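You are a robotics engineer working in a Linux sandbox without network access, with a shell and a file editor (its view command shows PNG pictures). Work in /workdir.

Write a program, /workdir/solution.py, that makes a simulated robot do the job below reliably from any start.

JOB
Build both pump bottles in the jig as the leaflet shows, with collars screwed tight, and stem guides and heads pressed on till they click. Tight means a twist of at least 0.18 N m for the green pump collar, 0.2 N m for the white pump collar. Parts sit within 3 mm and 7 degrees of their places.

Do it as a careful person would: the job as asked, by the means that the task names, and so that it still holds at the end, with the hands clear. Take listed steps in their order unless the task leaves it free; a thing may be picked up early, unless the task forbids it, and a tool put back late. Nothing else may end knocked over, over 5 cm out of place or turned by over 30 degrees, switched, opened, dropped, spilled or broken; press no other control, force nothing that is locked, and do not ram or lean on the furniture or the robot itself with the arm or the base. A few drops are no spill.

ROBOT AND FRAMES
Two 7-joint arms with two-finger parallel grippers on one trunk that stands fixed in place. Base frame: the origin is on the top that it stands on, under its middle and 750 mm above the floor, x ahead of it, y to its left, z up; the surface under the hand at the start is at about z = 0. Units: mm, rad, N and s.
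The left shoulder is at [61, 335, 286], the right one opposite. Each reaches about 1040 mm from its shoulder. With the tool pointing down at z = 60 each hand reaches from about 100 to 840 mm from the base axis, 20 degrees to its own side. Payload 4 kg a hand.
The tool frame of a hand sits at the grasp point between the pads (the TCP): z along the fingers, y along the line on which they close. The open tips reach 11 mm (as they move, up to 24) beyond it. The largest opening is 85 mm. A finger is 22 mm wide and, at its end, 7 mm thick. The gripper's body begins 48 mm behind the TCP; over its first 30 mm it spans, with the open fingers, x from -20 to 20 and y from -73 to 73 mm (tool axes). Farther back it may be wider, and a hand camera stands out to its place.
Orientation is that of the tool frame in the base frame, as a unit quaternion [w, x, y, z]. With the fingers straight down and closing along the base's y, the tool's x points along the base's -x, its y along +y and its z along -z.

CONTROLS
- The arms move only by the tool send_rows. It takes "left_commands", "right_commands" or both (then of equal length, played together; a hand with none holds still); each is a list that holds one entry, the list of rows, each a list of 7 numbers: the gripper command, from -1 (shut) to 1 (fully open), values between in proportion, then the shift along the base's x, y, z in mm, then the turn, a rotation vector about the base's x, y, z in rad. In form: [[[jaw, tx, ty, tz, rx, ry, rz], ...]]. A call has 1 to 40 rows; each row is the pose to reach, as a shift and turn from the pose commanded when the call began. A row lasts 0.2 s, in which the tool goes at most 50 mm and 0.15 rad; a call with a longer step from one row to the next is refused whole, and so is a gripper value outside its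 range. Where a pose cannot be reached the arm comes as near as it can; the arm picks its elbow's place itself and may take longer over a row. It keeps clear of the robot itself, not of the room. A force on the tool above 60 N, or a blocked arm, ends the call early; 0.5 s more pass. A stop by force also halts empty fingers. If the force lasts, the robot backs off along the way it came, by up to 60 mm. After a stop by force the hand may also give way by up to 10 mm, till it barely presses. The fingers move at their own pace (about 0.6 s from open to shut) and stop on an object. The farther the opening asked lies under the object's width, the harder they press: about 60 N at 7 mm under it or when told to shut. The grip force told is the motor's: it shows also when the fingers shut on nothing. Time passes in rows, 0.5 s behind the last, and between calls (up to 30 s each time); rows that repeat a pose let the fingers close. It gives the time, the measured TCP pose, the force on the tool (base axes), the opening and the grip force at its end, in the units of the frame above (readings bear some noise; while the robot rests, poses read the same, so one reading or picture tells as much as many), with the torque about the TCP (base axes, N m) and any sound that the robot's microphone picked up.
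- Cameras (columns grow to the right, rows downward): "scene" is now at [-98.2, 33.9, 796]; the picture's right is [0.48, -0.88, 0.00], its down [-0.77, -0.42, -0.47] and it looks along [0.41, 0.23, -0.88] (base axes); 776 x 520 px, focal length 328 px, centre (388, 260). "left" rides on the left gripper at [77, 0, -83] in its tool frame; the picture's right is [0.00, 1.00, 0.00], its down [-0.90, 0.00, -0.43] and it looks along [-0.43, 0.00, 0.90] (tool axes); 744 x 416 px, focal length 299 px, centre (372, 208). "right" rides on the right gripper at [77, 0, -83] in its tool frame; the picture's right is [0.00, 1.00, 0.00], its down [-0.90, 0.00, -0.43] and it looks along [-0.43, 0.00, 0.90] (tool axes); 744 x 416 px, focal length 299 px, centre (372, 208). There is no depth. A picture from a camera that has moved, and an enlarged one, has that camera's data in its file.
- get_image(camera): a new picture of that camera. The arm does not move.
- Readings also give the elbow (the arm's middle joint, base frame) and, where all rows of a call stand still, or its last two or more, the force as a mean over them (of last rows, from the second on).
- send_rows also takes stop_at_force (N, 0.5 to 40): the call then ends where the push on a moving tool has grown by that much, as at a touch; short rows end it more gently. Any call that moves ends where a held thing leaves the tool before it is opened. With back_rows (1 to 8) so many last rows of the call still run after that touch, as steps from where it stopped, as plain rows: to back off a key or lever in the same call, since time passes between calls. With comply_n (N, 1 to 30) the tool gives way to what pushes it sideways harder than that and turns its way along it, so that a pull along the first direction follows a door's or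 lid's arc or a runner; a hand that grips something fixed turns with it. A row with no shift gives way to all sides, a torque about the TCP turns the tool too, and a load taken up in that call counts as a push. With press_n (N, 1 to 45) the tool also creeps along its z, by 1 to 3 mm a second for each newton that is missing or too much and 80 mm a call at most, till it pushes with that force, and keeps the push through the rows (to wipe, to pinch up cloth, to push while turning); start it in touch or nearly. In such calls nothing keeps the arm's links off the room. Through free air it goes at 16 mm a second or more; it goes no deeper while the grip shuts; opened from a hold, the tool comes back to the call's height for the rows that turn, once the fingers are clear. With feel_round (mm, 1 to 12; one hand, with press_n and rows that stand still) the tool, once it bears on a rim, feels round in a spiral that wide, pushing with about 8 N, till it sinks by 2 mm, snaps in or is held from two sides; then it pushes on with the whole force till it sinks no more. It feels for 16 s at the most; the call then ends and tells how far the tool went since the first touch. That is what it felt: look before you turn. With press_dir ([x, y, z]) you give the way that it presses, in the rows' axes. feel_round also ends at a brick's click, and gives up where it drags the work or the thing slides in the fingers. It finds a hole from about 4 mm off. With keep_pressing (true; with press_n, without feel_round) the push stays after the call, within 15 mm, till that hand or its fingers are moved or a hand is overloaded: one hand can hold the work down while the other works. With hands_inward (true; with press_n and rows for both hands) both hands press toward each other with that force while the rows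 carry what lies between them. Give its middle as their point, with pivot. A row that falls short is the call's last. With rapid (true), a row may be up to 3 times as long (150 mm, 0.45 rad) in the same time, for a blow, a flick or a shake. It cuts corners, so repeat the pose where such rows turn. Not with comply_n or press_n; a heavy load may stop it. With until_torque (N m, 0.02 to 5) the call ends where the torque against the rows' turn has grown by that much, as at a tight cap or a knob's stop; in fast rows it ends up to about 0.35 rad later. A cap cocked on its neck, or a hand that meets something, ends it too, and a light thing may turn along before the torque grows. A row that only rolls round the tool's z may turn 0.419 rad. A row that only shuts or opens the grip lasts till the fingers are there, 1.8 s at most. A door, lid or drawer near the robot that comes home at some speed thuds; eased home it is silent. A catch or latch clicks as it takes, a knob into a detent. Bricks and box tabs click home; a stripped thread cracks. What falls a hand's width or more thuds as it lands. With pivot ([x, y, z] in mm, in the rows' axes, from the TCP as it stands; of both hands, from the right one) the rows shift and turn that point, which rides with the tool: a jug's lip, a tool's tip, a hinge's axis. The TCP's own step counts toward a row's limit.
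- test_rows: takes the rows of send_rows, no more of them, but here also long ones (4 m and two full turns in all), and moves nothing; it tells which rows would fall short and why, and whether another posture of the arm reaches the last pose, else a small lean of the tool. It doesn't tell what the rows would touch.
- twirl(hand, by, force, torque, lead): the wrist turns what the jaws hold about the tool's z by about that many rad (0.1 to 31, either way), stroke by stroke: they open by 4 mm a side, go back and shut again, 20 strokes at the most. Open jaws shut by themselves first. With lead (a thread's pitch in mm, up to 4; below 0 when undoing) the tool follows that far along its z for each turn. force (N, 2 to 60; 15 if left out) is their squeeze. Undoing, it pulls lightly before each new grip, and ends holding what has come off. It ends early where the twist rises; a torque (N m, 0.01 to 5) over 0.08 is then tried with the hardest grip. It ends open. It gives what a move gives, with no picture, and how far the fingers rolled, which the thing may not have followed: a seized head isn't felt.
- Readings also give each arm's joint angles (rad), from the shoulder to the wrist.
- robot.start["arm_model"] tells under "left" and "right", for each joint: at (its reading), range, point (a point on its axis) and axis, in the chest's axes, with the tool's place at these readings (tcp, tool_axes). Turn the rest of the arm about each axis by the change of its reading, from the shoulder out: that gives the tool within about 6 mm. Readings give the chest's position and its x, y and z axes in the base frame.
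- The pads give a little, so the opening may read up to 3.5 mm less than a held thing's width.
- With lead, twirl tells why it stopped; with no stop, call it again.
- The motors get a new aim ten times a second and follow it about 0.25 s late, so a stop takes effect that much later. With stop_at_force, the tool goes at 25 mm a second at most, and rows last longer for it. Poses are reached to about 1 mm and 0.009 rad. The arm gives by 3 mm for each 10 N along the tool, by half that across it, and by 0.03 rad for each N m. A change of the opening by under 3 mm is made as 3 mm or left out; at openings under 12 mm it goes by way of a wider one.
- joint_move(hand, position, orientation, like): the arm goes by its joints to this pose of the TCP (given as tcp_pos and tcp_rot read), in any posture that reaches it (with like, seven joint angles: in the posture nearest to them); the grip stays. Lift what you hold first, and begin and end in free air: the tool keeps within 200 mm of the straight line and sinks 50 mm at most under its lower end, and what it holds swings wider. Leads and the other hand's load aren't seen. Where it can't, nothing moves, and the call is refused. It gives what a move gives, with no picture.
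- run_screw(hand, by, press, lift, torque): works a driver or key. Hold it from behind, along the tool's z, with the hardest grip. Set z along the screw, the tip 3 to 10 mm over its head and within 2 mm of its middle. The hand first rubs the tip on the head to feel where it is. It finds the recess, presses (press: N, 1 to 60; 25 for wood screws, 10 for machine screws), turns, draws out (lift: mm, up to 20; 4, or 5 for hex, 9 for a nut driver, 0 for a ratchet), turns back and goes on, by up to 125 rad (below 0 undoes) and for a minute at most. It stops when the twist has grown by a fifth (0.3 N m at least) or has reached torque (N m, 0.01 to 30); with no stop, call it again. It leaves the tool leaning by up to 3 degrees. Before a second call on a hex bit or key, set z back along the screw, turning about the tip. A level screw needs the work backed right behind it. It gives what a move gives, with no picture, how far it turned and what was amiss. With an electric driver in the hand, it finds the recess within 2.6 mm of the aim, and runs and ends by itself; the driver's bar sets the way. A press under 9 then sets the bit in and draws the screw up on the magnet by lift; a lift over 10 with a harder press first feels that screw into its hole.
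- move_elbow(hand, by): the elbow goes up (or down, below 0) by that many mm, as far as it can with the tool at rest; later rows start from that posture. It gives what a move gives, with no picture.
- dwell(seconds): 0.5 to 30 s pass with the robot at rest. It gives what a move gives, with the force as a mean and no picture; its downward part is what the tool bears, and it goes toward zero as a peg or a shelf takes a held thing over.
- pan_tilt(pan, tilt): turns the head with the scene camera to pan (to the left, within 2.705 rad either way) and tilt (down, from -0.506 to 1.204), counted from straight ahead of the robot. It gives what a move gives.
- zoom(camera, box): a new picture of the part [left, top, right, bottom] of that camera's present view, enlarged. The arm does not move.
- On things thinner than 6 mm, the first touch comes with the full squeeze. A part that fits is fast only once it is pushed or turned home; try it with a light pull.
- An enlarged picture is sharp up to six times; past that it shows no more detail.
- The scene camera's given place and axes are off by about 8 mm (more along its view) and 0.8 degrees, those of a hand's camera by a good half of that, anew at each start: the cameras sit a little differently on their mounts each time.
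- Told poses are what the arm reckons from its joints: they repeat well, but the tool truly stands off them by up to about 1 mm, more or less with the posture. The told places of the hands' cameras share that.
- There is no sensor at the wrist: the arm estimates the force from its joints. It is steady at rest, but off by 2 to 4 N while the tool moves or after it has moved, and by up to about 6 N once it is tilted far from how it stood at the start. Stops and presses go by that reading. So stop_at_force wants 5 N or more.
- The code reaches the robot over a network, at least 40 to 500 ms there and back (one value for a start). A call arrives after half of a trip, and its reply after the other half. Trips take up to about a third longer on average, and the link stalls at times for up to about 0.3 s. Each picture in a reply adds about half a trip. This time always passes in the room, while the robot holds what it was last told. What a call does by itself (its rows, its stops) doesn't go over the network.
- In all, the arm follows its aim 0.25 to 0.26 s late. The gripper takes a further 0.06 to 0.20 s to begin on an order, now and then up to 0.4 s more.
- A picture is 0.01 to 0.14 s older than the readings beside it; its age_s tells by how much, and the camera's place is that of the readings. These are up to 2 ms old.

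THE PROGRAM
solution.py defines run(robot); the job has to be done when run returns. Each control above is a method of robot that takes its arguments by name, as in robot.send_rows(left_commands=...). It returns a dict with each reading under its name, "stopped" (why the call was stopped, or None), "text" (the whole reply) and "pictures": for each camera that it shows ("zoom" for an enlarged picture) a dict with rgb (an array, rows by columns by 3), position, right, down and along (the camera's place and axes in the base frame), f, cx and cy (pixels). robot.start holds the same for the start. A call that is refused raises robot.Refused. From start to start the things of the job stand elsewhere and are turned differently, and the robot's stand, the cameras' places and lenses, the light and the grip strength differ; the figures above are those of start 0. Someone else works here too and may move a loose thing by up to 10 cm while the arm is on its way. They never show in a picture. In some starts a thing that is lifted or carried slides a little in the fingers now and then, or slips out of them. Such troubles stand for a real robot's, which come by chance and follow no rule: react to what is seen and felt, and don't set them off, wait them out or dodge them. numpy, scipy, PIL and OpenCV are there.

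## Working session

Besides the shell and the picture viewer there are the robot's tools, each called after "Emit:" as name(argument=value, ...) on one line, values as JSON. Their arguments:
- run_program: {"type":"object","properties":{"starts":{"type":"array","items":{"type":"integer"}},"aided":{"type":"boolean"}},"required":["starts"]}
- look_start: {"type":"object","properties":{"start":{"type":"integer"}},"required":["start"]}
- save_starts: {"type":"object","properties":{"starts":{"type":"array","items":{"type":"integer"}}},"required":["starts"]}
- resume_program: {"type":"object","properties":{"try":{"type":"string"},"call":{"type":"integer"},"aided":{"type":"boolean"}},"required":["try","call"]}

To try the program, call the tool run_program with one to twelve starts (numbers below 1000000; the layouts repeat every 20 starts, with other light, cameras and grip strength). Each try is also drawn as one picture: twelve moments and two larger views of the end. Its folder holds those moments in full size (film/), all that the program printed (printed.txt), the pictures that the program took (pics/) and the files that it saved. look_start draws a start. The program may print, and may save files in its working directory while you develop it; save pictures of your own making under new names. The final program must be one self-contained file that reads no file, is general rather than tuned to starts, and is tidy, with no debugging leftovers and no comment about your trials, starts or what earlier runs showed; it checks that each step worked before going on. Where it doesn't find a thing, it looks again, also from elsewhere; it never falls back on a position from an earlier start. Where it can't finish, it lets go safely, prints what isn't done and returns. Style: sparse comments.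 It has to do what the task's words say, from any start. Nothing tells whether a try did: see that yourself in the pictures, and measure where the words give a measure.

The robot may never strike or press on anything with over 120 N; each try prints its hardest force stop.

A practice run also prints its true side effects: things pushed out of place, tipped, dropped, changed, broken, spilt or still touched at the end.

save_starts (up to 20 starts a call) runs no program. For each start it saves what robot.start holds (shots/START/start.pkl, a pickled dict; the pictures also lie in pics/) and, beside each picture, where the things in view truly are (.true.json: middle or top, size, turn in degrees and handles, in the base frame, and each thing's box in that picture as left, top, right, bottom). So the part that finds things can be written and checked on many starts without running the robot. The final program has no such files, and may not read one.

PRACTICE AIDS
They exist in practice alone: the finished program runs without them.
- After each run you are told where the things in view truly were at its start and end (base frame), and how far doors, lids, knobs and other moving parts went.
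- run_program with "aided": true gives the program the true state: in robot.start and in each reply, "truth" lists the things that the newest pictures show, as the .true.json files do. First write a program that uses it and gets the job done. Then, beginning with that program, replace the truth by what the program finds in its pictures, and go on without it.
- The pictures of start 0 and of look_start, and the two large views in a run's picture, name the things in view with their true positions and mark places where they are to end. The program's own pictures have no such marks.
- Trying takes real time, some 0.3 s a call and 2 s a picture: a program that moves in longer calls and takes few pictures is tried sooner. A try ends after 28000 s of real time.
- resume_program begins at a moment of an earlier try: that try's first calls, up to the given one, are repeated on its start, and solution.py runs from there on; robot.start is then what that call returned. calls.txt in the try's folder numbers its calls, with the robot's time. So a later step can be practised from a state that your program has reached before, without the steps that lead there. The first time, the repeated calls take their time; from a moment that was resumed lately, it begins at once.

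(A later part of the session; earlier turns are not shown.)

Emit:
run_program(starts=[200,201,203,205,206,208,209,210,211,212,213,215], aided=true)

```text
start 200: the program ran to its end; ended at 818 s after 343 calls; force stops 0; side effects: none; picture: runs/025_start200/film.png
truly, at the start (base frame, mm): empty blue bottle middle [312.0, 334.0, 61.0], turned 77.0 degrees; pump chamber middle [323.0, 485.0, 78.0], turned 0.0 degrees; pump spring middle [273.0, 36.0, 21.0], turned 19.0 degrees; pump piston middle [216.0, 50.0, 33.0], turned 152.0 degrees; pump chamber middle [323.0, 415.0, 78.0], turned 0.0 degrees; pump spring middle [226.0, -14.0, 15.0], turned -84.0 degrees; pump piston middle [131.0, 119.0, 33.0], turned -24.0 degrees; green pump collar middle [312.0, -25.0, 9.0], turned 109.0 degrees; green stem guide middle [306.0, 98.0, 12.0], turned 3.0 degrees; green spout head middle [348.0, 52.0, 23.0], turned -87.0 degrees; white pump collar middle [266.0, 96.0, 15.0], turned 3.0 degrees; white stem guide middle [215.0, 110.0, 12.0], turned 175.0 degrees; white spout head middle [345.0, 112.0, 23.0], turned -87.0 degrees; pump leaflet middle [504.0, 186.0, 133.0], turned -87.0 degrees; green pump head middle [667.0, 449.0, 160.0], slid to -0.0 (shut 0.0, open 11.0); dust cap middle [644.0, 531.0, 108.0], turned -106.0 degrees
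truly, at the end (base frame, mm): empty blue bottle middle [178.0, 297.0, 69.0], turned 106.0 degrees; pump chamber middle [178.0, 205.0, 80.0], turned -42.0 degrees; pump piston middle [217.0, 51.0, 33.0], turned 152.0 degrees; empty brown bottle middle [177.0, 204.0, 69.0], turned 139.0 degrees; pump chamber middle [178.0, 297.0, 80.0], turned 31.0 degrees; pump piston middle [131.0, 119.0, 33.0], turned -24.0 degrees; green pump collar middle [312.0, -25.0, 9.0], turned 109.0 degrees; green stem guide middle [306.0, 98.0, 12.0], turned 3.0 degrees; green spout head middle [349.0, 52.0, 23.0], turned -87.0 degrees; white pump collar middle [266.0, 96.0, 15.0], turned 3.0 degrees; white stem guide middle [215.0, 111.0, 12.0], turned 175.0 degrees; white spout head middle [346.0, 112.0, 23.0], turned -87.0 degrees
truly, parts that move: green pump head slides from 0 (shut) to 11 (open) mm: -0 at the start, -0 to -0 on the way, -0 at the end; black spray button slides from 0 (shut) to 6 (open) mm: -0 at the start, -0 to -0 on the way, -0 at the end; pink spray button slides from 0 (shut) to 6 (open) mm: -0 at the start, -0 to -0 on the way, -0 at the end; green pump swivel turns from 0 (shut) to 90 (open) degrees: 0 at the start, 0 to 0 on the way, 0 at the end
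Not done on the brown bottle: spring, piston, collar, guide, head, tightening the collar.
[344 818s] cpu 129

start 201: the program ran to its end; ended at 1249 s after 672 calls; force stops 0; side effects: none; picture: runs/025_start201/film.png
truly, at the start (base frame, mm): empty blue bottle middle [323.0, 394.0, 67.0], turned -155.0 degrees; pump chamber middle [438.0, 467.0, 78.0], turned -3.0 degrees; valve ball middle [240.0, 88.0, 17.0], turned -1.0 degrees; pump spring middle [280.0, 28.0, 21.0], turned -1.0 degrees; pump piston middle [363.0, 4.0, 33.0], turned 42.0 degrees; empty brown bottle middle [354.0, 500.0, 67.0], turned 81.0 degrees; pump chamber middle [435.0, 397.0, 78.0], turned -3.0 degrees; valve ball middle [240.0, 28.0, 17.0], turned -1.0 degrees; pump spring middle [320.0, -15.0, 7.0], turned 179.0 degrees; pump piston middle [346.0, 48.0, 33.0], turned -108.0 degrees; green pump collar middle [260.0, -10.0, 13.0], turned -82.0 degrees; green stem guide middle [255.0, 122.0, 12.0], turned 11.0 degrees; green spout head middle [433.0, -32.0, 11.0], turned 42.0 degrees; white pump collar middle [360.0, 87.0, 15.0], turned -1.0 degrees; white stem guide middle [400.0, 27.0, 12.0], turned -1.0 degrees; white spout head middle [429.0, 115.0, 17.0], turned -167.0 degrees
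truly, at the end (base frame, mm): empty blue bottle middle [278.0, 297.0, 69.0], turned -166.0 degrees; pump chamber middle [277.0, 203.0, 80.0], turned -18.0 degrees; pump piston middle [278.0, 297.0, 141.0], turned 6.0 degrees; empty brown bottle middle [277.0, 203.0, 69.0], turned 39.0 degrees; pump chamber middle [279.0, 298.0, 80.0], turned -24.0 degrees; pump piston middle [418.0, 251.0, 27.0], turned -67.0 degrees; green pump collar middle [260.0, -10.0, 13.0], turned -82.0 degrees; green stem guide middle [255.0, 122.0, 12.0], turned 11.0 degrees; green spout head middle [433.0, -32.0, 11.0], turned 42.0 degrees; white pump collar middle [360.0, 87.0, 15.0], turned -1.0 degrees; white stem guide middle [400.0, 27.0, 12.0], turned -1.0 degrees; white spout head middle [429.0, 115.0, 17.0], turned -167.0 degrees
[670 1242s]    set down piston [417.34 250.23  -0.28] [417.44 249.84   0.  ]
[673 1248s] cpu 104

start 203: the program ran to its end; ended at 1059 s after 522 calls; force stops 0; side effects: none; picture: runs/025_start203/film.png
truly, at the start (base frame, mm): empty blue bottle middle [405.0, 377.0, 61.0], turned -163.0 degrees; pump chamber middle [373.0, 535.0, 78.0], turned 0.0 degrees; pump spring middle [236.0, 187.0, 7.0], turned 0.0 degrees; pump piston middle [360.0, 101.0, 33.0], turned 83.0 degrees; empty brown bottle middle [257.0, 508.0, 67.0], turned 17.0 degrees; pump chamber middle [373.0, 465.0, 78.0], turned 0.0 degrees; pump spring middle [261.0, 113.0, 21.0], turned 76.0 degrees; pump piston middle [189.0, 39.0, 27.0], turned 24.0 degrees; green pump collar middle [322.0, 75.0, 15.0], turned 0.0 degrees; green stem guide middle [362.0, 135.0, 12.0], turned 0.0 degrees; green spout head middle [238.0, 14.0, 11.0], turned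 95.0 degrees; white pump collar middle [322.0, 135.0, 15.0], turned 0.0 degrees; white stem guide middle [326.0, 33.0, 6.0], turned -82.0 degrees; white spout head middle [404.0, 168.0, 11.0], turned 89.0 degrees; dust cap middle [345.0, -198.0, 112.0], turned 40.0 degrees; black spray button middle [345.0, -198.0, 113.0], slid to -0.0 (shut 0.0, open 6.0)
truly, at the end (base frame, mm): empty blue bottle middle [227.0, 348.0, 69.0], turned -137.0 degrees; pump chamber middle [227.0, 348.0, 79.0], turned -2.0 degrees; pump spring middle [227.0, 253.0, 105.0], turned 11.0 degrees; pump piston middle [227.0, 348.0, 140.0], turned 80.0 degrees; empty brown bottle middle [227.0, 254.0, 69.0], turned -26.0 degrees; pump chamber middle [226.0, 254.0, 80.0], turned -21.0 degrees; pump spring middle [226.0, 349.0, 104.0], turned 52.0 degrees; pump piston middle [227.0, 254.0, 141.0], turned -21.0 degrees; green pump collar middle [227.0, 348.0, 124.0], turned 123.0 degrees; green stem guide middle [362.0, 135.0, 12.0], turned 0.0 degrees; white pump collar middle [227.0, 254.0, 130.0], turned 1.0 degrees; white stem guide middle [326.0, 33.0, 6.0], turned -82.0 degrees; white spout head middle [404.0, 168.0, 11.0], turned 89.0 degrees; pump jig middle [228.0, 300.0, 16.0], turned -90.0 degrees; pump parts board middle [302.0, 110.0, 10.0], turned -90.0 degrees; chamber board middle [297.0, 500.0, 64.0], turned -90.0 degrees
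truly, parts that move: black spray button slides from 0 (shut) to 6 (open) mm: -0 at the start, -0 to -0 on the way, -0 at the end; green pump head slides from 0 (shut) to 11 (open) mm: -0 at the start, -0 to -0 on the way, -0 at the end; pink spray button slides from 0 (shut) to 6 (open) mm: -0 at the start, -0 to -0 on the way, -0 at the end
[521 1055s] TROUBLE
[523 1059s] cpu 143

start 205: the program ran to its end; ended at 1944 s after 876 calls; force stops 0; side effects: none; picture: runs/025_start205/film.png
truly, at the start (base frame, mm): empty blue bottle middle [169.0, 313.0, 65.0], turned 175.0 degrees; pump chamber middle [365.0, 385.0, 78.0], turned 5.0 degrees; pump spring middle [237.0, -114.0, 15.0], turned 134.0 degrees; pump piston middle [221.0, -31.0, 33.0], turned 98.0 degrees; empty brown bottle middle [207.0, 398.0, 67.0], turned 91.0 degrees; pump chamber middle [371.0, 315.0, 78.0], turned 5.0 degrees; pump spring middle [244.0, 20.0, 21.0], turned 53.0 degrees; pump piston middle [257.0, -27.0, 33.0], turned 29.0 degrees; green pump collar middle [397.0, -122.0, 9.0], turned -145.0 degrees; green stem guide middle [357.0, -10.0, 12.0], turned -4.0 degrees; green spout head middle [393.0, -61.0, 23.0], turned -94.0 degrees; white pump collar middle [317.0, -8.0, 15.0], turned -4.0 degrees; white stem guide middle [310.0, -46.0, 12.0], turned -94.0 degrees; white spout head middle [397.0, -1.0, 23.0], turned -94.0 degrees; pump leaflet middle [571.0, -2.0, 133.0], turned -99.0 degrees; dust cap middle [655.0, 451.0, 108.0], turned -82.0 degrees
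truly, at the end (base frame, mm): empty blue bottle middle [228.0, 198.0, 69.0], turned 7.0 degrees; pump chamber middle [229.0, 104.0, 79.0], turned -72.0 degrees; empty brown bottle middle [229.0, 104.0, 69.0], turned 98.0 degrees; pump chamber middle [228.0, 198.0, 79.0], turned 54.0 degrees; green pump collar middle [228.0, 198.0, 124.0], turned 19.0 degrees; green stem guide middle [228.0, 198.0, 140.0], turned 41.0 degrees; green spout head middle [228.0, 210.0, 170.0], turned -90.0 degrees; white pump collar middle [229.0, 104.0, 124.0], turned 157.0 degrees; white stem guide middle [229.0, 104.0, 140.0], turned -49.0 degrees; white spout head middle [228.0, 116.0, 170.0], turned -90.0 degrees
truly, parts that move: pink spray button slides from 0 (shut) to 6 (open) mm: -0 at the start, -0 to -0 on the way, -0 at the end; black spray button slides from 0 (shut) to 6 (open) mm: -0 at the start, -0 to -0 on the way, -0 at the end
 [-0.16  1.48  0.  ]] 0.13251655631073334
[877 1943s] cpu 138

start 206: the program ran to its end; ended at 430 s after 119 calls; force stops 0; side effects: none; picture: runs/025_start206/film.png
truly, at the start (base frame, mm): empty blue bottle middle [221.0, 449.0, 65.0], turned -163.0 degrees; pump chamber middle [423.0, 485.0, 78.0], turned 0.0 degrees; valve ball middle [252.0, 85.0, 17.0], turned 0.0 degrees; pump spring middle [440.0, -21.0, 7.0], turned 179.0 degrees; pump piston middle [280.0, 144.0, 21.0], turned -73.0 degrees; empty brown bottle middle [328.0, 487.0, 67.0], turned 0.0 degrees; pump chamber middle [423.0, 415.0, 78.0], turned 0.0 degrees; valve ball middle [252.0, 25.0, 17.0], turned 0.0 degrees; pump spring middle [232.0, 59.0, 21.0], turned 165.0 degrees; pump piston middle [308.0, 27.0, 33.0],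 turned -21.0 degrees; green pump collar middle [361.0, -8.0, 14.0], turned 43.0 degrees; green stem guide middle [412.0, 85.0, 12.0], turned 0.0 degrees; green spout head middle [452.0, 37.0, 23.0], turned -90.0 degrees; white pump collar middle [372.0, 85.0, 15.0], turned 0.0 degrees; white stem guide middle [412.0, 25.0, 12.0], turned 0.0 degrees; white spout head middle [452.0, 97.0, 23.0], turned -90.0 degrees
truly, at the end (base frame, mm): empty blue bottle middle [221.0, 449.0, 65.0], turned -163.0 degrees; pump chamber middle [423.0, 485.0, 78.0], turned 0.0 degrees; pump spring middle [440.0, -21.0, 7.0], turned 179.0 degrees; pump piston middle [280.0, 144.0, 21.0], turned -73.0 degrees; empty brown bottle middle [328.0, 487.0, 67.0], turned 0.0 degrees; pump chamber middle [423.0, 415.0, 78.0], turned 0.0 degrees; pump spring middle [232.0, 59.0, 21.0], turned 165.0 degrees; pump piston middle [308.0, 27.0, 33.0], turned -21.0 degrees; green pump collar middle [361.0, -8.0, 14.0], turned 43.0 degrees; green stem guide middle [412.0, 85.0, 12.0], turned 0.0 degrees; green spout head middle [452.0, 37.0, 23.0], turned -90.0 degrees; white pump collar middle [372.0, 85.0, 15.0], turned 0.0 degrees; white stem guide middle [412.0, 25.0, 12.0], turned 0.0 degrees; white spout head middle [452.0, 97.0, 23.0], turned -90.0 degrees; pump jig middle [278.0, 250.0, 16.0], turned -90.0 degrees; chamber board middle [348.0, 450.0, 64.0], turned -90.0 degrees

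[120 429s] cpu 104

start 208: the program ran to its end; ended at 1145 s after 591 calls; force stops 0; side effects: none; picture: runs/025_start208/film.png
truly, at the start (base frame, mm): empty blue bottle middle [220.0, 433.0, 64.0], turned -176.0 degrees; pump chamber middle [423.0, 485.0, 78.0], turned 0.0 degrees; valve ball middle [252.0, 85.0, 17.0], turned 0.0 degrees; pump spring middle [369.0, -18.0, 15.0], turned 59.0 degrees; pump piston middle [285.0, 144.0, 21.0], turned 114.0 degrees; empty brown bottle middle [346.0, 495.0, 67.0], turned 102.0 degrees; pump chamber middle [423.0, 415.0, 78.0], turned 0.0 degrees; valve ball middle [252.0, 25.0, 17.0], turned 0.0 degrees; pump spring middle [322.0, 138.0, 7.0], turned 5.0 degrees; pump piston middle [332.0, 25.0, 35.0], turned 0.0 degrees; green pump collar middle [380.0, 128.0, 14.0], turned 21.0 degrees; green stem guide middle [317.0, -19.0, 6.0], turned 40.0 degrees; green spout head middle [446.0, -30.0, 11.0], turned 101.0 degrees; white pump collar middle [236.0, -11.0, 13.0], turned -104.0 degrees; white stem guide middle [331.0, 65.0, 12.0], turned -175.0 degrees; white spout head middle [420.0, 47.0, 17.0], turned -49.0 degrees
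truly, at the end (base frame, mm): empty blue bottle middle [279.0, 298.0, 69.0], turned 169.0 degrees; pump chamber middle [278.0, 203.0, 79.0], turned -36.0 degrees; pump spring middle [280.0, 298.0, 104.0], turned 179.0 degrees; pump piston middle [278.0, 203.0, 140.0], turned 85.0 degrees; empty brown bottle middle [278.0, 202.0, 69.0], turned 55.0 degrees; pump chamber middle [279.0, 298.0, 79.0], turned 7.0 degrees; pump spring middle [279.0, 202.0, 104.0], turned 4.0 degrees; pump piston middle [279.0, 298.0, 140.0], turned 37.0 degrees; green pump collar middle [279.0, 298.0, 124.0], turned -170.0 degrees; green stem guide middle [279.0, 298.0, 140.0], turned 25.0 degrees; green spout head middle [446.0, -30.0, 11.0], turned 101.0 degrees; white pump collar middle [278.0, 202.0, 124.0], turned 114.0 degrees; white stem guide middle [331.0, 65.0, 12.0], turned -175.0 degrees; white spout head middle [421.0, 47.0, 17.0], turned -50.0 degrees
Not done on the brown bottle: guide, head.
[592 1145s] cpu 124

start 209: the program ran to its end; ended at 1259 s after 695 calls; force stops 0; side effects: none; picture: runs/025_start209/film.png
truly, at the start (base frame, mm): empty blue bottle middle [247.0, 389.0, 67.0], turned 93.0 degrees; pump chamber middle [429.0, 489.0, 78.0], turned 1.0 degrees; valve ball middle [252.0, 85.0, 17.0], turned 0.0 degrees; pump spring middle [413.0, 74.0, 21.0], turned -19.0 degrees; pump piston middle [360.0, 127.0, 27.0], turned -153.0 degrees; empty brown bottle middle [279.0, 469.0, 67.0], turned -12.0 degrees; pump chamber middle [430.0, 419.0, 78.0], turned 1.0 degrees; valve ball middle [252.0, 25.0, 17.0], turned 0.0 degrees; pump spring middle [231.0, 59.0, 21.0], turned -47.0 degrees; pump piston middle [273.0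, -13.0, 27.0], turned 150.0 degrees; green pump collar middle [372.0, 25.0, 15.0], turned 0.0 degrees; green stem guide middle [294.0, 126.0, 11.0], turned 167.0 degrees; green spout head middle [311.0, 36.0, 17.0], turned -1.0 degrees; white pump collar middle [372.0, 85.0, 15.0], turned 0.0 degrees; white stem guide middle [351.0, -26.0, 6.0], turned -101.0 degrees; white spout head middle [452.0, 97.0, 23.0], turned -90.0 degrees
truly, at the end (base frame, mm): empty blue bottle middle [279.0, 298.0, 69.0], turned 82.0 degrees; pump chamber middle [278.0, 203.0, 79.0], turned -32.0 degrees; empty brown bottle middle [279.0, 203.0, 69.0], turned -47.0 degrees; pump chamber middle [279.0, 297.0, 79.0], turned -23.0 degrees; green pump collar middle [279.0, 298.0, 124.0], turned 144.0 degrees; green stem guide middle [279.0, 297.0, 140.0], turned 154.0 degrees; green spout head middle [279.0, 309.0, 170.0], turned -90.0 degrees; white pump collar middle [279.0, 203.0, 124.0], turned 134.0 degrees; white stem guide middle [278.0, 203.0, 140.0], turned -104.0 degrees; white spout head middle [278.0, 216.0, 170.0], turned -90.0 degrees
 [-0.16  0.33  0.  ]] 0.1588490344872504
[696 1259s] cpu 111

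start 210: the program ran to its end; ended at 822 s after 326 calls; force stops 0; side effects: none; picture: runs/025_start210/film.png
truly, at the start (base frame, mm): empty blue bottle middle [354.0, 446.0, 67.0], turned 164.0 degrees; pump chamber middle [430.0, 528.0, 78.0], turned 3.0 degrees; valve ball middle [252.0, 135.0, 17.0], turned 0.0 degrees; pump spring middle [261.0, 25.0, 15.0], turned 98.0 degrees; pump piston middle [370.0, 167.0, 33.0], turned -31.0 degrees; empty brown bottle middle [335.0, 525.0, 67.0], turned 3.0 degrees; pump chamber middle [434.0, 458.0, 78.0], turned 3.0 degrees; valve ball middle [252.0, 75.0, 17.0], turned 0.0 degrees; pump spring middle [404.0, 190.0, 7.0], turned 0.0 degrees; pump piston middle [271.0, 184.0, 6.0], turned 109.0 degrees; green pump collar middle [434.0, 27.0, 9.0], turned -86.0 degrees; green stem guide middle [412.0, 135.0, 12.0], turned 0.0 degrees; green spout head middle [452.0, 87.0, 23.0], turned -90.0 degrees; white pump collar middle [322.0, 35.0, 12.0], turned -168.0 degrees; white stem guide middle [379.0, 41.0, 10.0], turned -34.0 degrees; white spout head middle [325.0, 92.0, 17.0], turned -20.0 degrees
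truly, at the end (base frame, mm): empty blue bottle middle [278.0, 348.0, 69.0], turned 150.0 degrees; pump chamber middle [278.0, 255.0, 80.0], turned -10.0 degrees; pump piston middle [370.0, 167.0, 33.0], turned -31.0 degrees; empty brown bottle middle [277.0, 254.0, 69.0], turned -11.0 degrees; pump chamber middle [278.0, 348.0, 80.0], turned -11.0 degrees; pump spring middle [278.0, 256.0, 105.0], turned 14.0 degrees; pump piston middle [206.0, 157.0, 6.0], turned -174.0 degrees; green pump collar middle [434.0, 27.0, 9.0], turned -86.0 degrees; green stem guide middle [412.0, 135.0, 12.0], turned 0.0 degrees; green spout head middle [452.0, 87.0, 23.0], turned -90.0 degrees; white pump collar middle [322.0, 35.0, 12.0], turned -169.0 degrees; white stem guide middle [380.0, 41.0, 10.0], turned -35.0 degrees; white spout head middle [325.0, 92.0, 17.0], turned -20.0 degrees
Not done on the brown bottle: spring, piston, collar, guide, head, tightening the collar.
[327 822s] cpu 129

start 211: the program ran to its end; ended at 776 s after 330 calls; force stops 0; side effects: none; picture: runs/025_start211/film.png
truly, at the start (base frame, mm): empty blue bottle middle [243.0, 440.0, 67.0], turned 150.0 degrees; pump chamber middle [408.0, 491.0, 78.0], turned 3.0 degrees; valve ball middle [252.0, 85.0, 17.0], turned 0.0 degrees; pump spring middle [286.0, -12.0, 15.0], turned 102.0 degrees; pump piston middle [388.0, 0.0, 33.0], turned 147.0 degrees; empty brown bottle middle [340.0, 497.0, 67.0], turned 131.0 degrees; pump chamber middle [411.0, 421.0, 78.0], turned 3.0 degrees; valve ball middle [252.0, 25.0, 17.0], turned 0.0 degrees; pump spring middle [405.0, 139.0, 7.0], turned -1.0 degrees; pump piston middle [447.0, -25.0, 27.0], turned 7.0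 degrees; green pump collar middle [302.0, 44.0, 15.0], turned -76.0 degrees; green stem guide middle [347.0, -6.0, 11.0], turned -168.0 degrees; green spout head middle [452.0, 37.0, 23.0], turned -90.0 degrees; white pump collar middle [294.0, 129.0, 13.0], turned -9.0 degrees; white stem guide middle [354.0, 127.0, 10.0], turned -87.0 degrees; white spout head middle [452.0, 97.0, 23.0], turned -90.0 degrees
truly, at the end (base frame, mm): empty blue bottle middle [278.0, 298.0, 69.0], turned 135.0 degrees; pump chamber middle [278.0, 204.0, 80.0], turned -27.0 degrees; pump piston middle [388.0, 0.0, 33.0], turned 147.0 degrees; empty brown bottle middle [277.0, 203.0, 69.0], turned 86.0 degrees; pump chamber middle [279.0, 298.0, 80.0], turned -12.0 degrees; pump spring middle [277.0, 205.0, 105.0], turned 112.0 degrees; pump piston middle [447.0, -25.0, 27.0], turned 7.0 degrees; green pump collar middle [302.0, 44.0, 15.0], turned -77.0 degrees; green stem guide middle [347.0, -6.0, 11.0], turned -168.0 degrees; green spout head middle [452.0, 37.0, 23.0], turned -90.0 degrees; white pump collar middle [418.0, 250.0, 9.0], turned -2.0 degrees; white stem guide middle [358.0, -91.0, 6.0], turned 145.0 degrees; white spout head middle [453.0, 97.0, 23.0], turned -90.0 degrees
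Not done on the brown bottle: spring, piston, collar, guide, head, tightening the collar.
[331 776s] cpu 88

start 212: the program ran to its end; ended at 1198 s after 643 calls; force stops 0; side effects: none; picture: runs/025_start212/film.png
truly, at the start (base frame, mm): empty blue bottle middle [235.0, 394.0, 67.0], turned -26.0 degrees; pump chamber middle [310.0, 471.0, 78.0], turned -5.0 degrees; pump spring middle [249.0, 63.0, 21.0], turned -125.0 degrees; pump piston middle [307.0, 16.0, 33.0], turned -52.0 degrees; empty brown bottle middle [244.0, 492.0, 67.0], turned -51.0 degrees; pump chamber middle [304.0, 401.0, 78.0], turned -5.0 degrees; pump spring middle [268.0, 138.0, 7.0], turned -8.0 degrees; pump piston middle [136.0, 128.0, 27.0], turned -18.0 degrees; green pump collar middle [245.0, -22.0, 9.0], turned 48.0 degrees; green stem guide middle [156.0, -25.0, 6.0], turned -116.0 degrees; green spout head middle [204.0, 47.0, 17.0], turned -71.0 degrees; white pump collar middle [309.0, 62.0, 15.0], turned -170.0 degrees; white stem guide middle [319.0, -28.0, 6.0], turned 25.0 degrees; white spout head middle [323.0, 124.0, 17.0], turned -62.0 degrees; pump leaflet middle [539.0, 121.0, 133.0], turned -76.0 degrees; pump parts board middle [252.0, 60.0, 10.0], turned -90.0 degrees
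truly, at the end (base frame, mm): empty blue bottle middle [177.0, 297.0, 69.0], turned 1.0 degrees; pump chamber middle [178.0, 203.0, 79.0], turned -24.0 degrees; pump spring middle [178.0, 297.0, 104.0], turned -90.0 degrees; empty brown bottle middle [178.0, 203.0, 69.0], turned -144.0 degrees; pump chamber middle [177.0, 298.0, 79.0], turned -87.0 degrees; pump spring middle [178.0, 203.0, 104.0], turned -6.0 degrees; green pump collar middle [177.0, 297.0, 124.0], turned -18.0 degrees; green stem guide middle [177.0, 298.0, 140.0], turned 49.0 degrees; green spout head middle [177.0, 310.0, 170.0], turned -90.0 degrees; white pump collar middle [178.0, 203.0, 124.0], turned -55.0 degrees; white stem guide middle [178.0, 203.0, 140.0], turned 69.0 degrees; white spout head middle [178.0, 215.0, 170.0], turned -90.0 degrees
truly, parts that move: black spray button slides from 0 (shut) to 6 (open) mm: -0 at the start, -0 to -0 on the way, -0 at the end; green pump head slides from 0 (shut) to 11 (open) mm: -0 at the start, -0 to -0 on the way, -0 at the end; green pump swivel turns from 0 (shut) to 90 (open) degrees: 0 at the start, 0 to 0 on the way, 0 at the end; pink spray button slides from 0 (shut) to 6 (open) mm: -0 at the start, -0 to -0 on the way, -0 at the end
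 [-0.22 -0.09  0.  ]] 0.14493714765364274
[644 1198s] cpu 126

start 213: the program ran to its end; ended at 1009 s after 512 calls; force stops 0; side effects: green pump spring is still touched; picture: runs/025_start213/film.png
truly, at the start (base frame, mm): empty blue bottle middle [310.0, 413.0, 67.0], turned -108.0 degrees; pump chamber middle [395.0, 495.0, 78.0], turned 2.0 degrees; valve ball middle [252.0, 85.0, 17.0], turned 0.0 degrees; pump spring middle [316.0, 61.0, 21.0], turned 133.0 degrees; pump piston middle [247.0, 145.0, 22.0], turned 63.0 degrees; empty brown bottle middle [227.0, 495.0, 67.0], turned -98.0 degrees; pump chamber middle [397.0, 425.0, 78.0], turned 2.0 degrees; valve ball middle [252.0, 25.0, 17.0], turned 0.0 degrees; pump spring middle [362.0, 121.0, 21.0], turned 17.0 degrees; pump piston middle [283.0, -12.0, 27.0], turned -108.0 degrees; green pump collar middle [335.0, -18.0, 9.0], turned -26.0 degrees; green stem guide middle [404.0, -22.0, 6.0], turned -162.0 degrees; green spout head middle [452.0, 37.0, 23.0], turned -90.0 degrees; white pump collar middle [368.0, 32.0, 15.0], turned 168.0 degrees; white stem guide middle [412.0, 25.0, 12.0], turned 0.0 degrees; white spout head middle [452.0, 97.0, 23.0], turned -90.0 degrees
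truly, at the end (base frame, mm): empty blue bottle middle [278.0, 298.0, 69.0], turned -124.0 degrees; pump chamber middle [277.0, 205.0, 80.0], turned -44.0 degrees; pump spring middle [281.0, 244.0, 176.0], turned 172.0 degrees; pump piston middle [247.0, 144.0, 21.0], turned 64.0 degrees; empty brown bottle middle [278.0, 204.0, 69.0], turned -133.0 degrees; pump chamber middle [279.0, 298.0, 80.0], turned -13.0 degrees; pump spring middle [278.0, 298.0, 105.0], turned 21.0 degrees; pump piston middle [283.0, -12.0, 27.0], turned -108.0 degrees; green pump collar middle [335.0, -18.0, 9.0], turned -26.0 degrees; green stem guide middle [404.0, -22.0, 6.0], turned -162.0 degrees; green spout head middle [452.0, 37.0, 23.0], turned -90.0 degrees; white pump collar middle [368.0, 32.0, 15.0], turned 168.0 degrees; white stem guide middle [412.0, 25.0, 12.0], turned 0.0 degrees; white spout head middle [453.0, 97.0, 23.0], turned -90.0 degrees; pump jig middle [278.0, 250.0, 16.0], turned -90.0 degrees; pump parts board middle [353.0, 60.0, 10.0], turned -90.0 degrees
[511 1006s] TROUBLE
[513 1009s] cpu 85

start 215: the program ran to its end; ended at 669 s after 315 calls; force stops 0; side effects: white pump ball on the floor; picture: runs/025_start215/film.png
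truly, at the start (base frame, mm): empty blue bottle middle [232.0, 415.0, 67.0], turned 94.0 degrees; pump chamber middle [356.0, 480.0, 78.0], turned -9.0 degrees; valve ball middle [252.0, 85.0, 17.0], turned 0.0 degrees; pump spring middle [236.0, 112.0, 21.0], turned 115.0 degrees; pump piston middle [302.0, -27.0, 27.0], turned 10.0 degrees; empty brown bottle middle [251.0, 510.0, 67.0], turned 78.0 degrees; pump chamber middle [345.0, 410.0, 78.0], turned -9.0 degrees; valve ball middle [252.0, 25.0, 17.0], turned 0.0 degrees; pump spring middle [322.0, 7.0, 21.0], turned -160.0 degrees; pump piston middle [375.0, 16.0, 33.0], turned 161.0 degrees; green pump collar middle [447.0, -22.0, 9.0], turned 155.0 degrees; green stem guide middle [412.0, 85.0, 12.0], turned 0.0 degrees; green spout head middle [452.0, 37.0, 23.0], turned -90.0 degrees; white pump collar middle [230.0, -19.0, 9.0], turned 53.0 degrees; white stem guide middle [420.0, 128.0, 10.0], turned -116.0 degrees; white spout head middle [332.0, 114.0, 17.0], turned -112.0 degrees
truly, at the end (base frame, mm): empty blue bottle middle [278.0, 298.0, 69.0], turned 64.0 degrees; pump chamber middle [277.0, 202.0, 80.0], turned -25.0 degrees; pump spring middle [237.0, 112.0, 21.0], turned 115.0 degrees; pump piston middle [302.0, -27.0, 27.0], turned 10.0 degrees; empty brown bottle middle [277.0, 203.0, 69.0], turned 34.0 degrees; pump chamber middle [278.0, 298.0, 80.0], turned -24.0 degrees; pump spring middle [323.0, 7.0, 21.0], turned -160.0 degrees; pump piston middle [376.0, 16.0, 33.0], turned 161.0 degrees; green pump collar middle [447.0, -22.0, 9.0], turned 155.0 degrees; green stem guide middle [413.0, 85.0, 12.0], turned 0.0 degrees; green spout head middle [453.0, 37.0, 23.0], turned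 -90.0 degrees; white pump collar middle [230.0, -19.0, 9.0], turned 53.0 degrees; white stem guide middle [421.0, 128.0, 10.0], turned -115.0 degrees; white spout head middle [332.0, 115.0, 17.0], turned -112.0 degrees
solution.py:1421: RuntimeWarning: divide by zero encountered in scalar divide
  note('board', corners.mean(0), norm(long), norm(short), np.degrees(np.arctan(long[1] / long[0])))  #dbg
Not done on the brown bottle: ball, spring, piston, collar, guide, head, tightening the collar.
[316 669s] cpu 63
```

```bash
cd /workdir && ls && ls runs | tail -30 && cat tmp/o.sh && wc -l src/*.py
```

```text
__pycache__
dev
mk.sh
pics
runs
shots
solution.py
src
start0
tmp
022_start10
022_start5
023_start100
023_start105
023_start106
023_start111
023_start117
023_start121
023_start128
023_start132
023_start143
023_start150
024_start100
024_start106
024_start121
024_start15
024_start19
024_start9
025_start200
025_start201
025_start203
025_start205
025_start206
025_start208
025_start209
025_start210
025_start211
025_start212
025_start213
025_start215
# sh tmp/o.sh RUN  -> condensed log
cut -c1-190 /workdir/runs/$1/out.txt | grep -v "gripped\|cal \|   at\|   gap\|TEXT.*stopped in row\|bore\|found\|^  File\|^    \|^Trace" | sed 's/^\[\([0-9]*\) [0-9]*s\]/\1/; s/np.float64//g; s/  */ /g; s/\[ /[/g; s/ \]/]/g'
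  214 src/a_geom.py
  165 src/b_view.py
  133 src/c_parts.py
  298 src/d_fit.py
  245 src/e_arm.py
  198 src/f_plan.py
  254 src/g_room.py
  459 src/h_job.py
   35 src/spy.py
 2001 total
```

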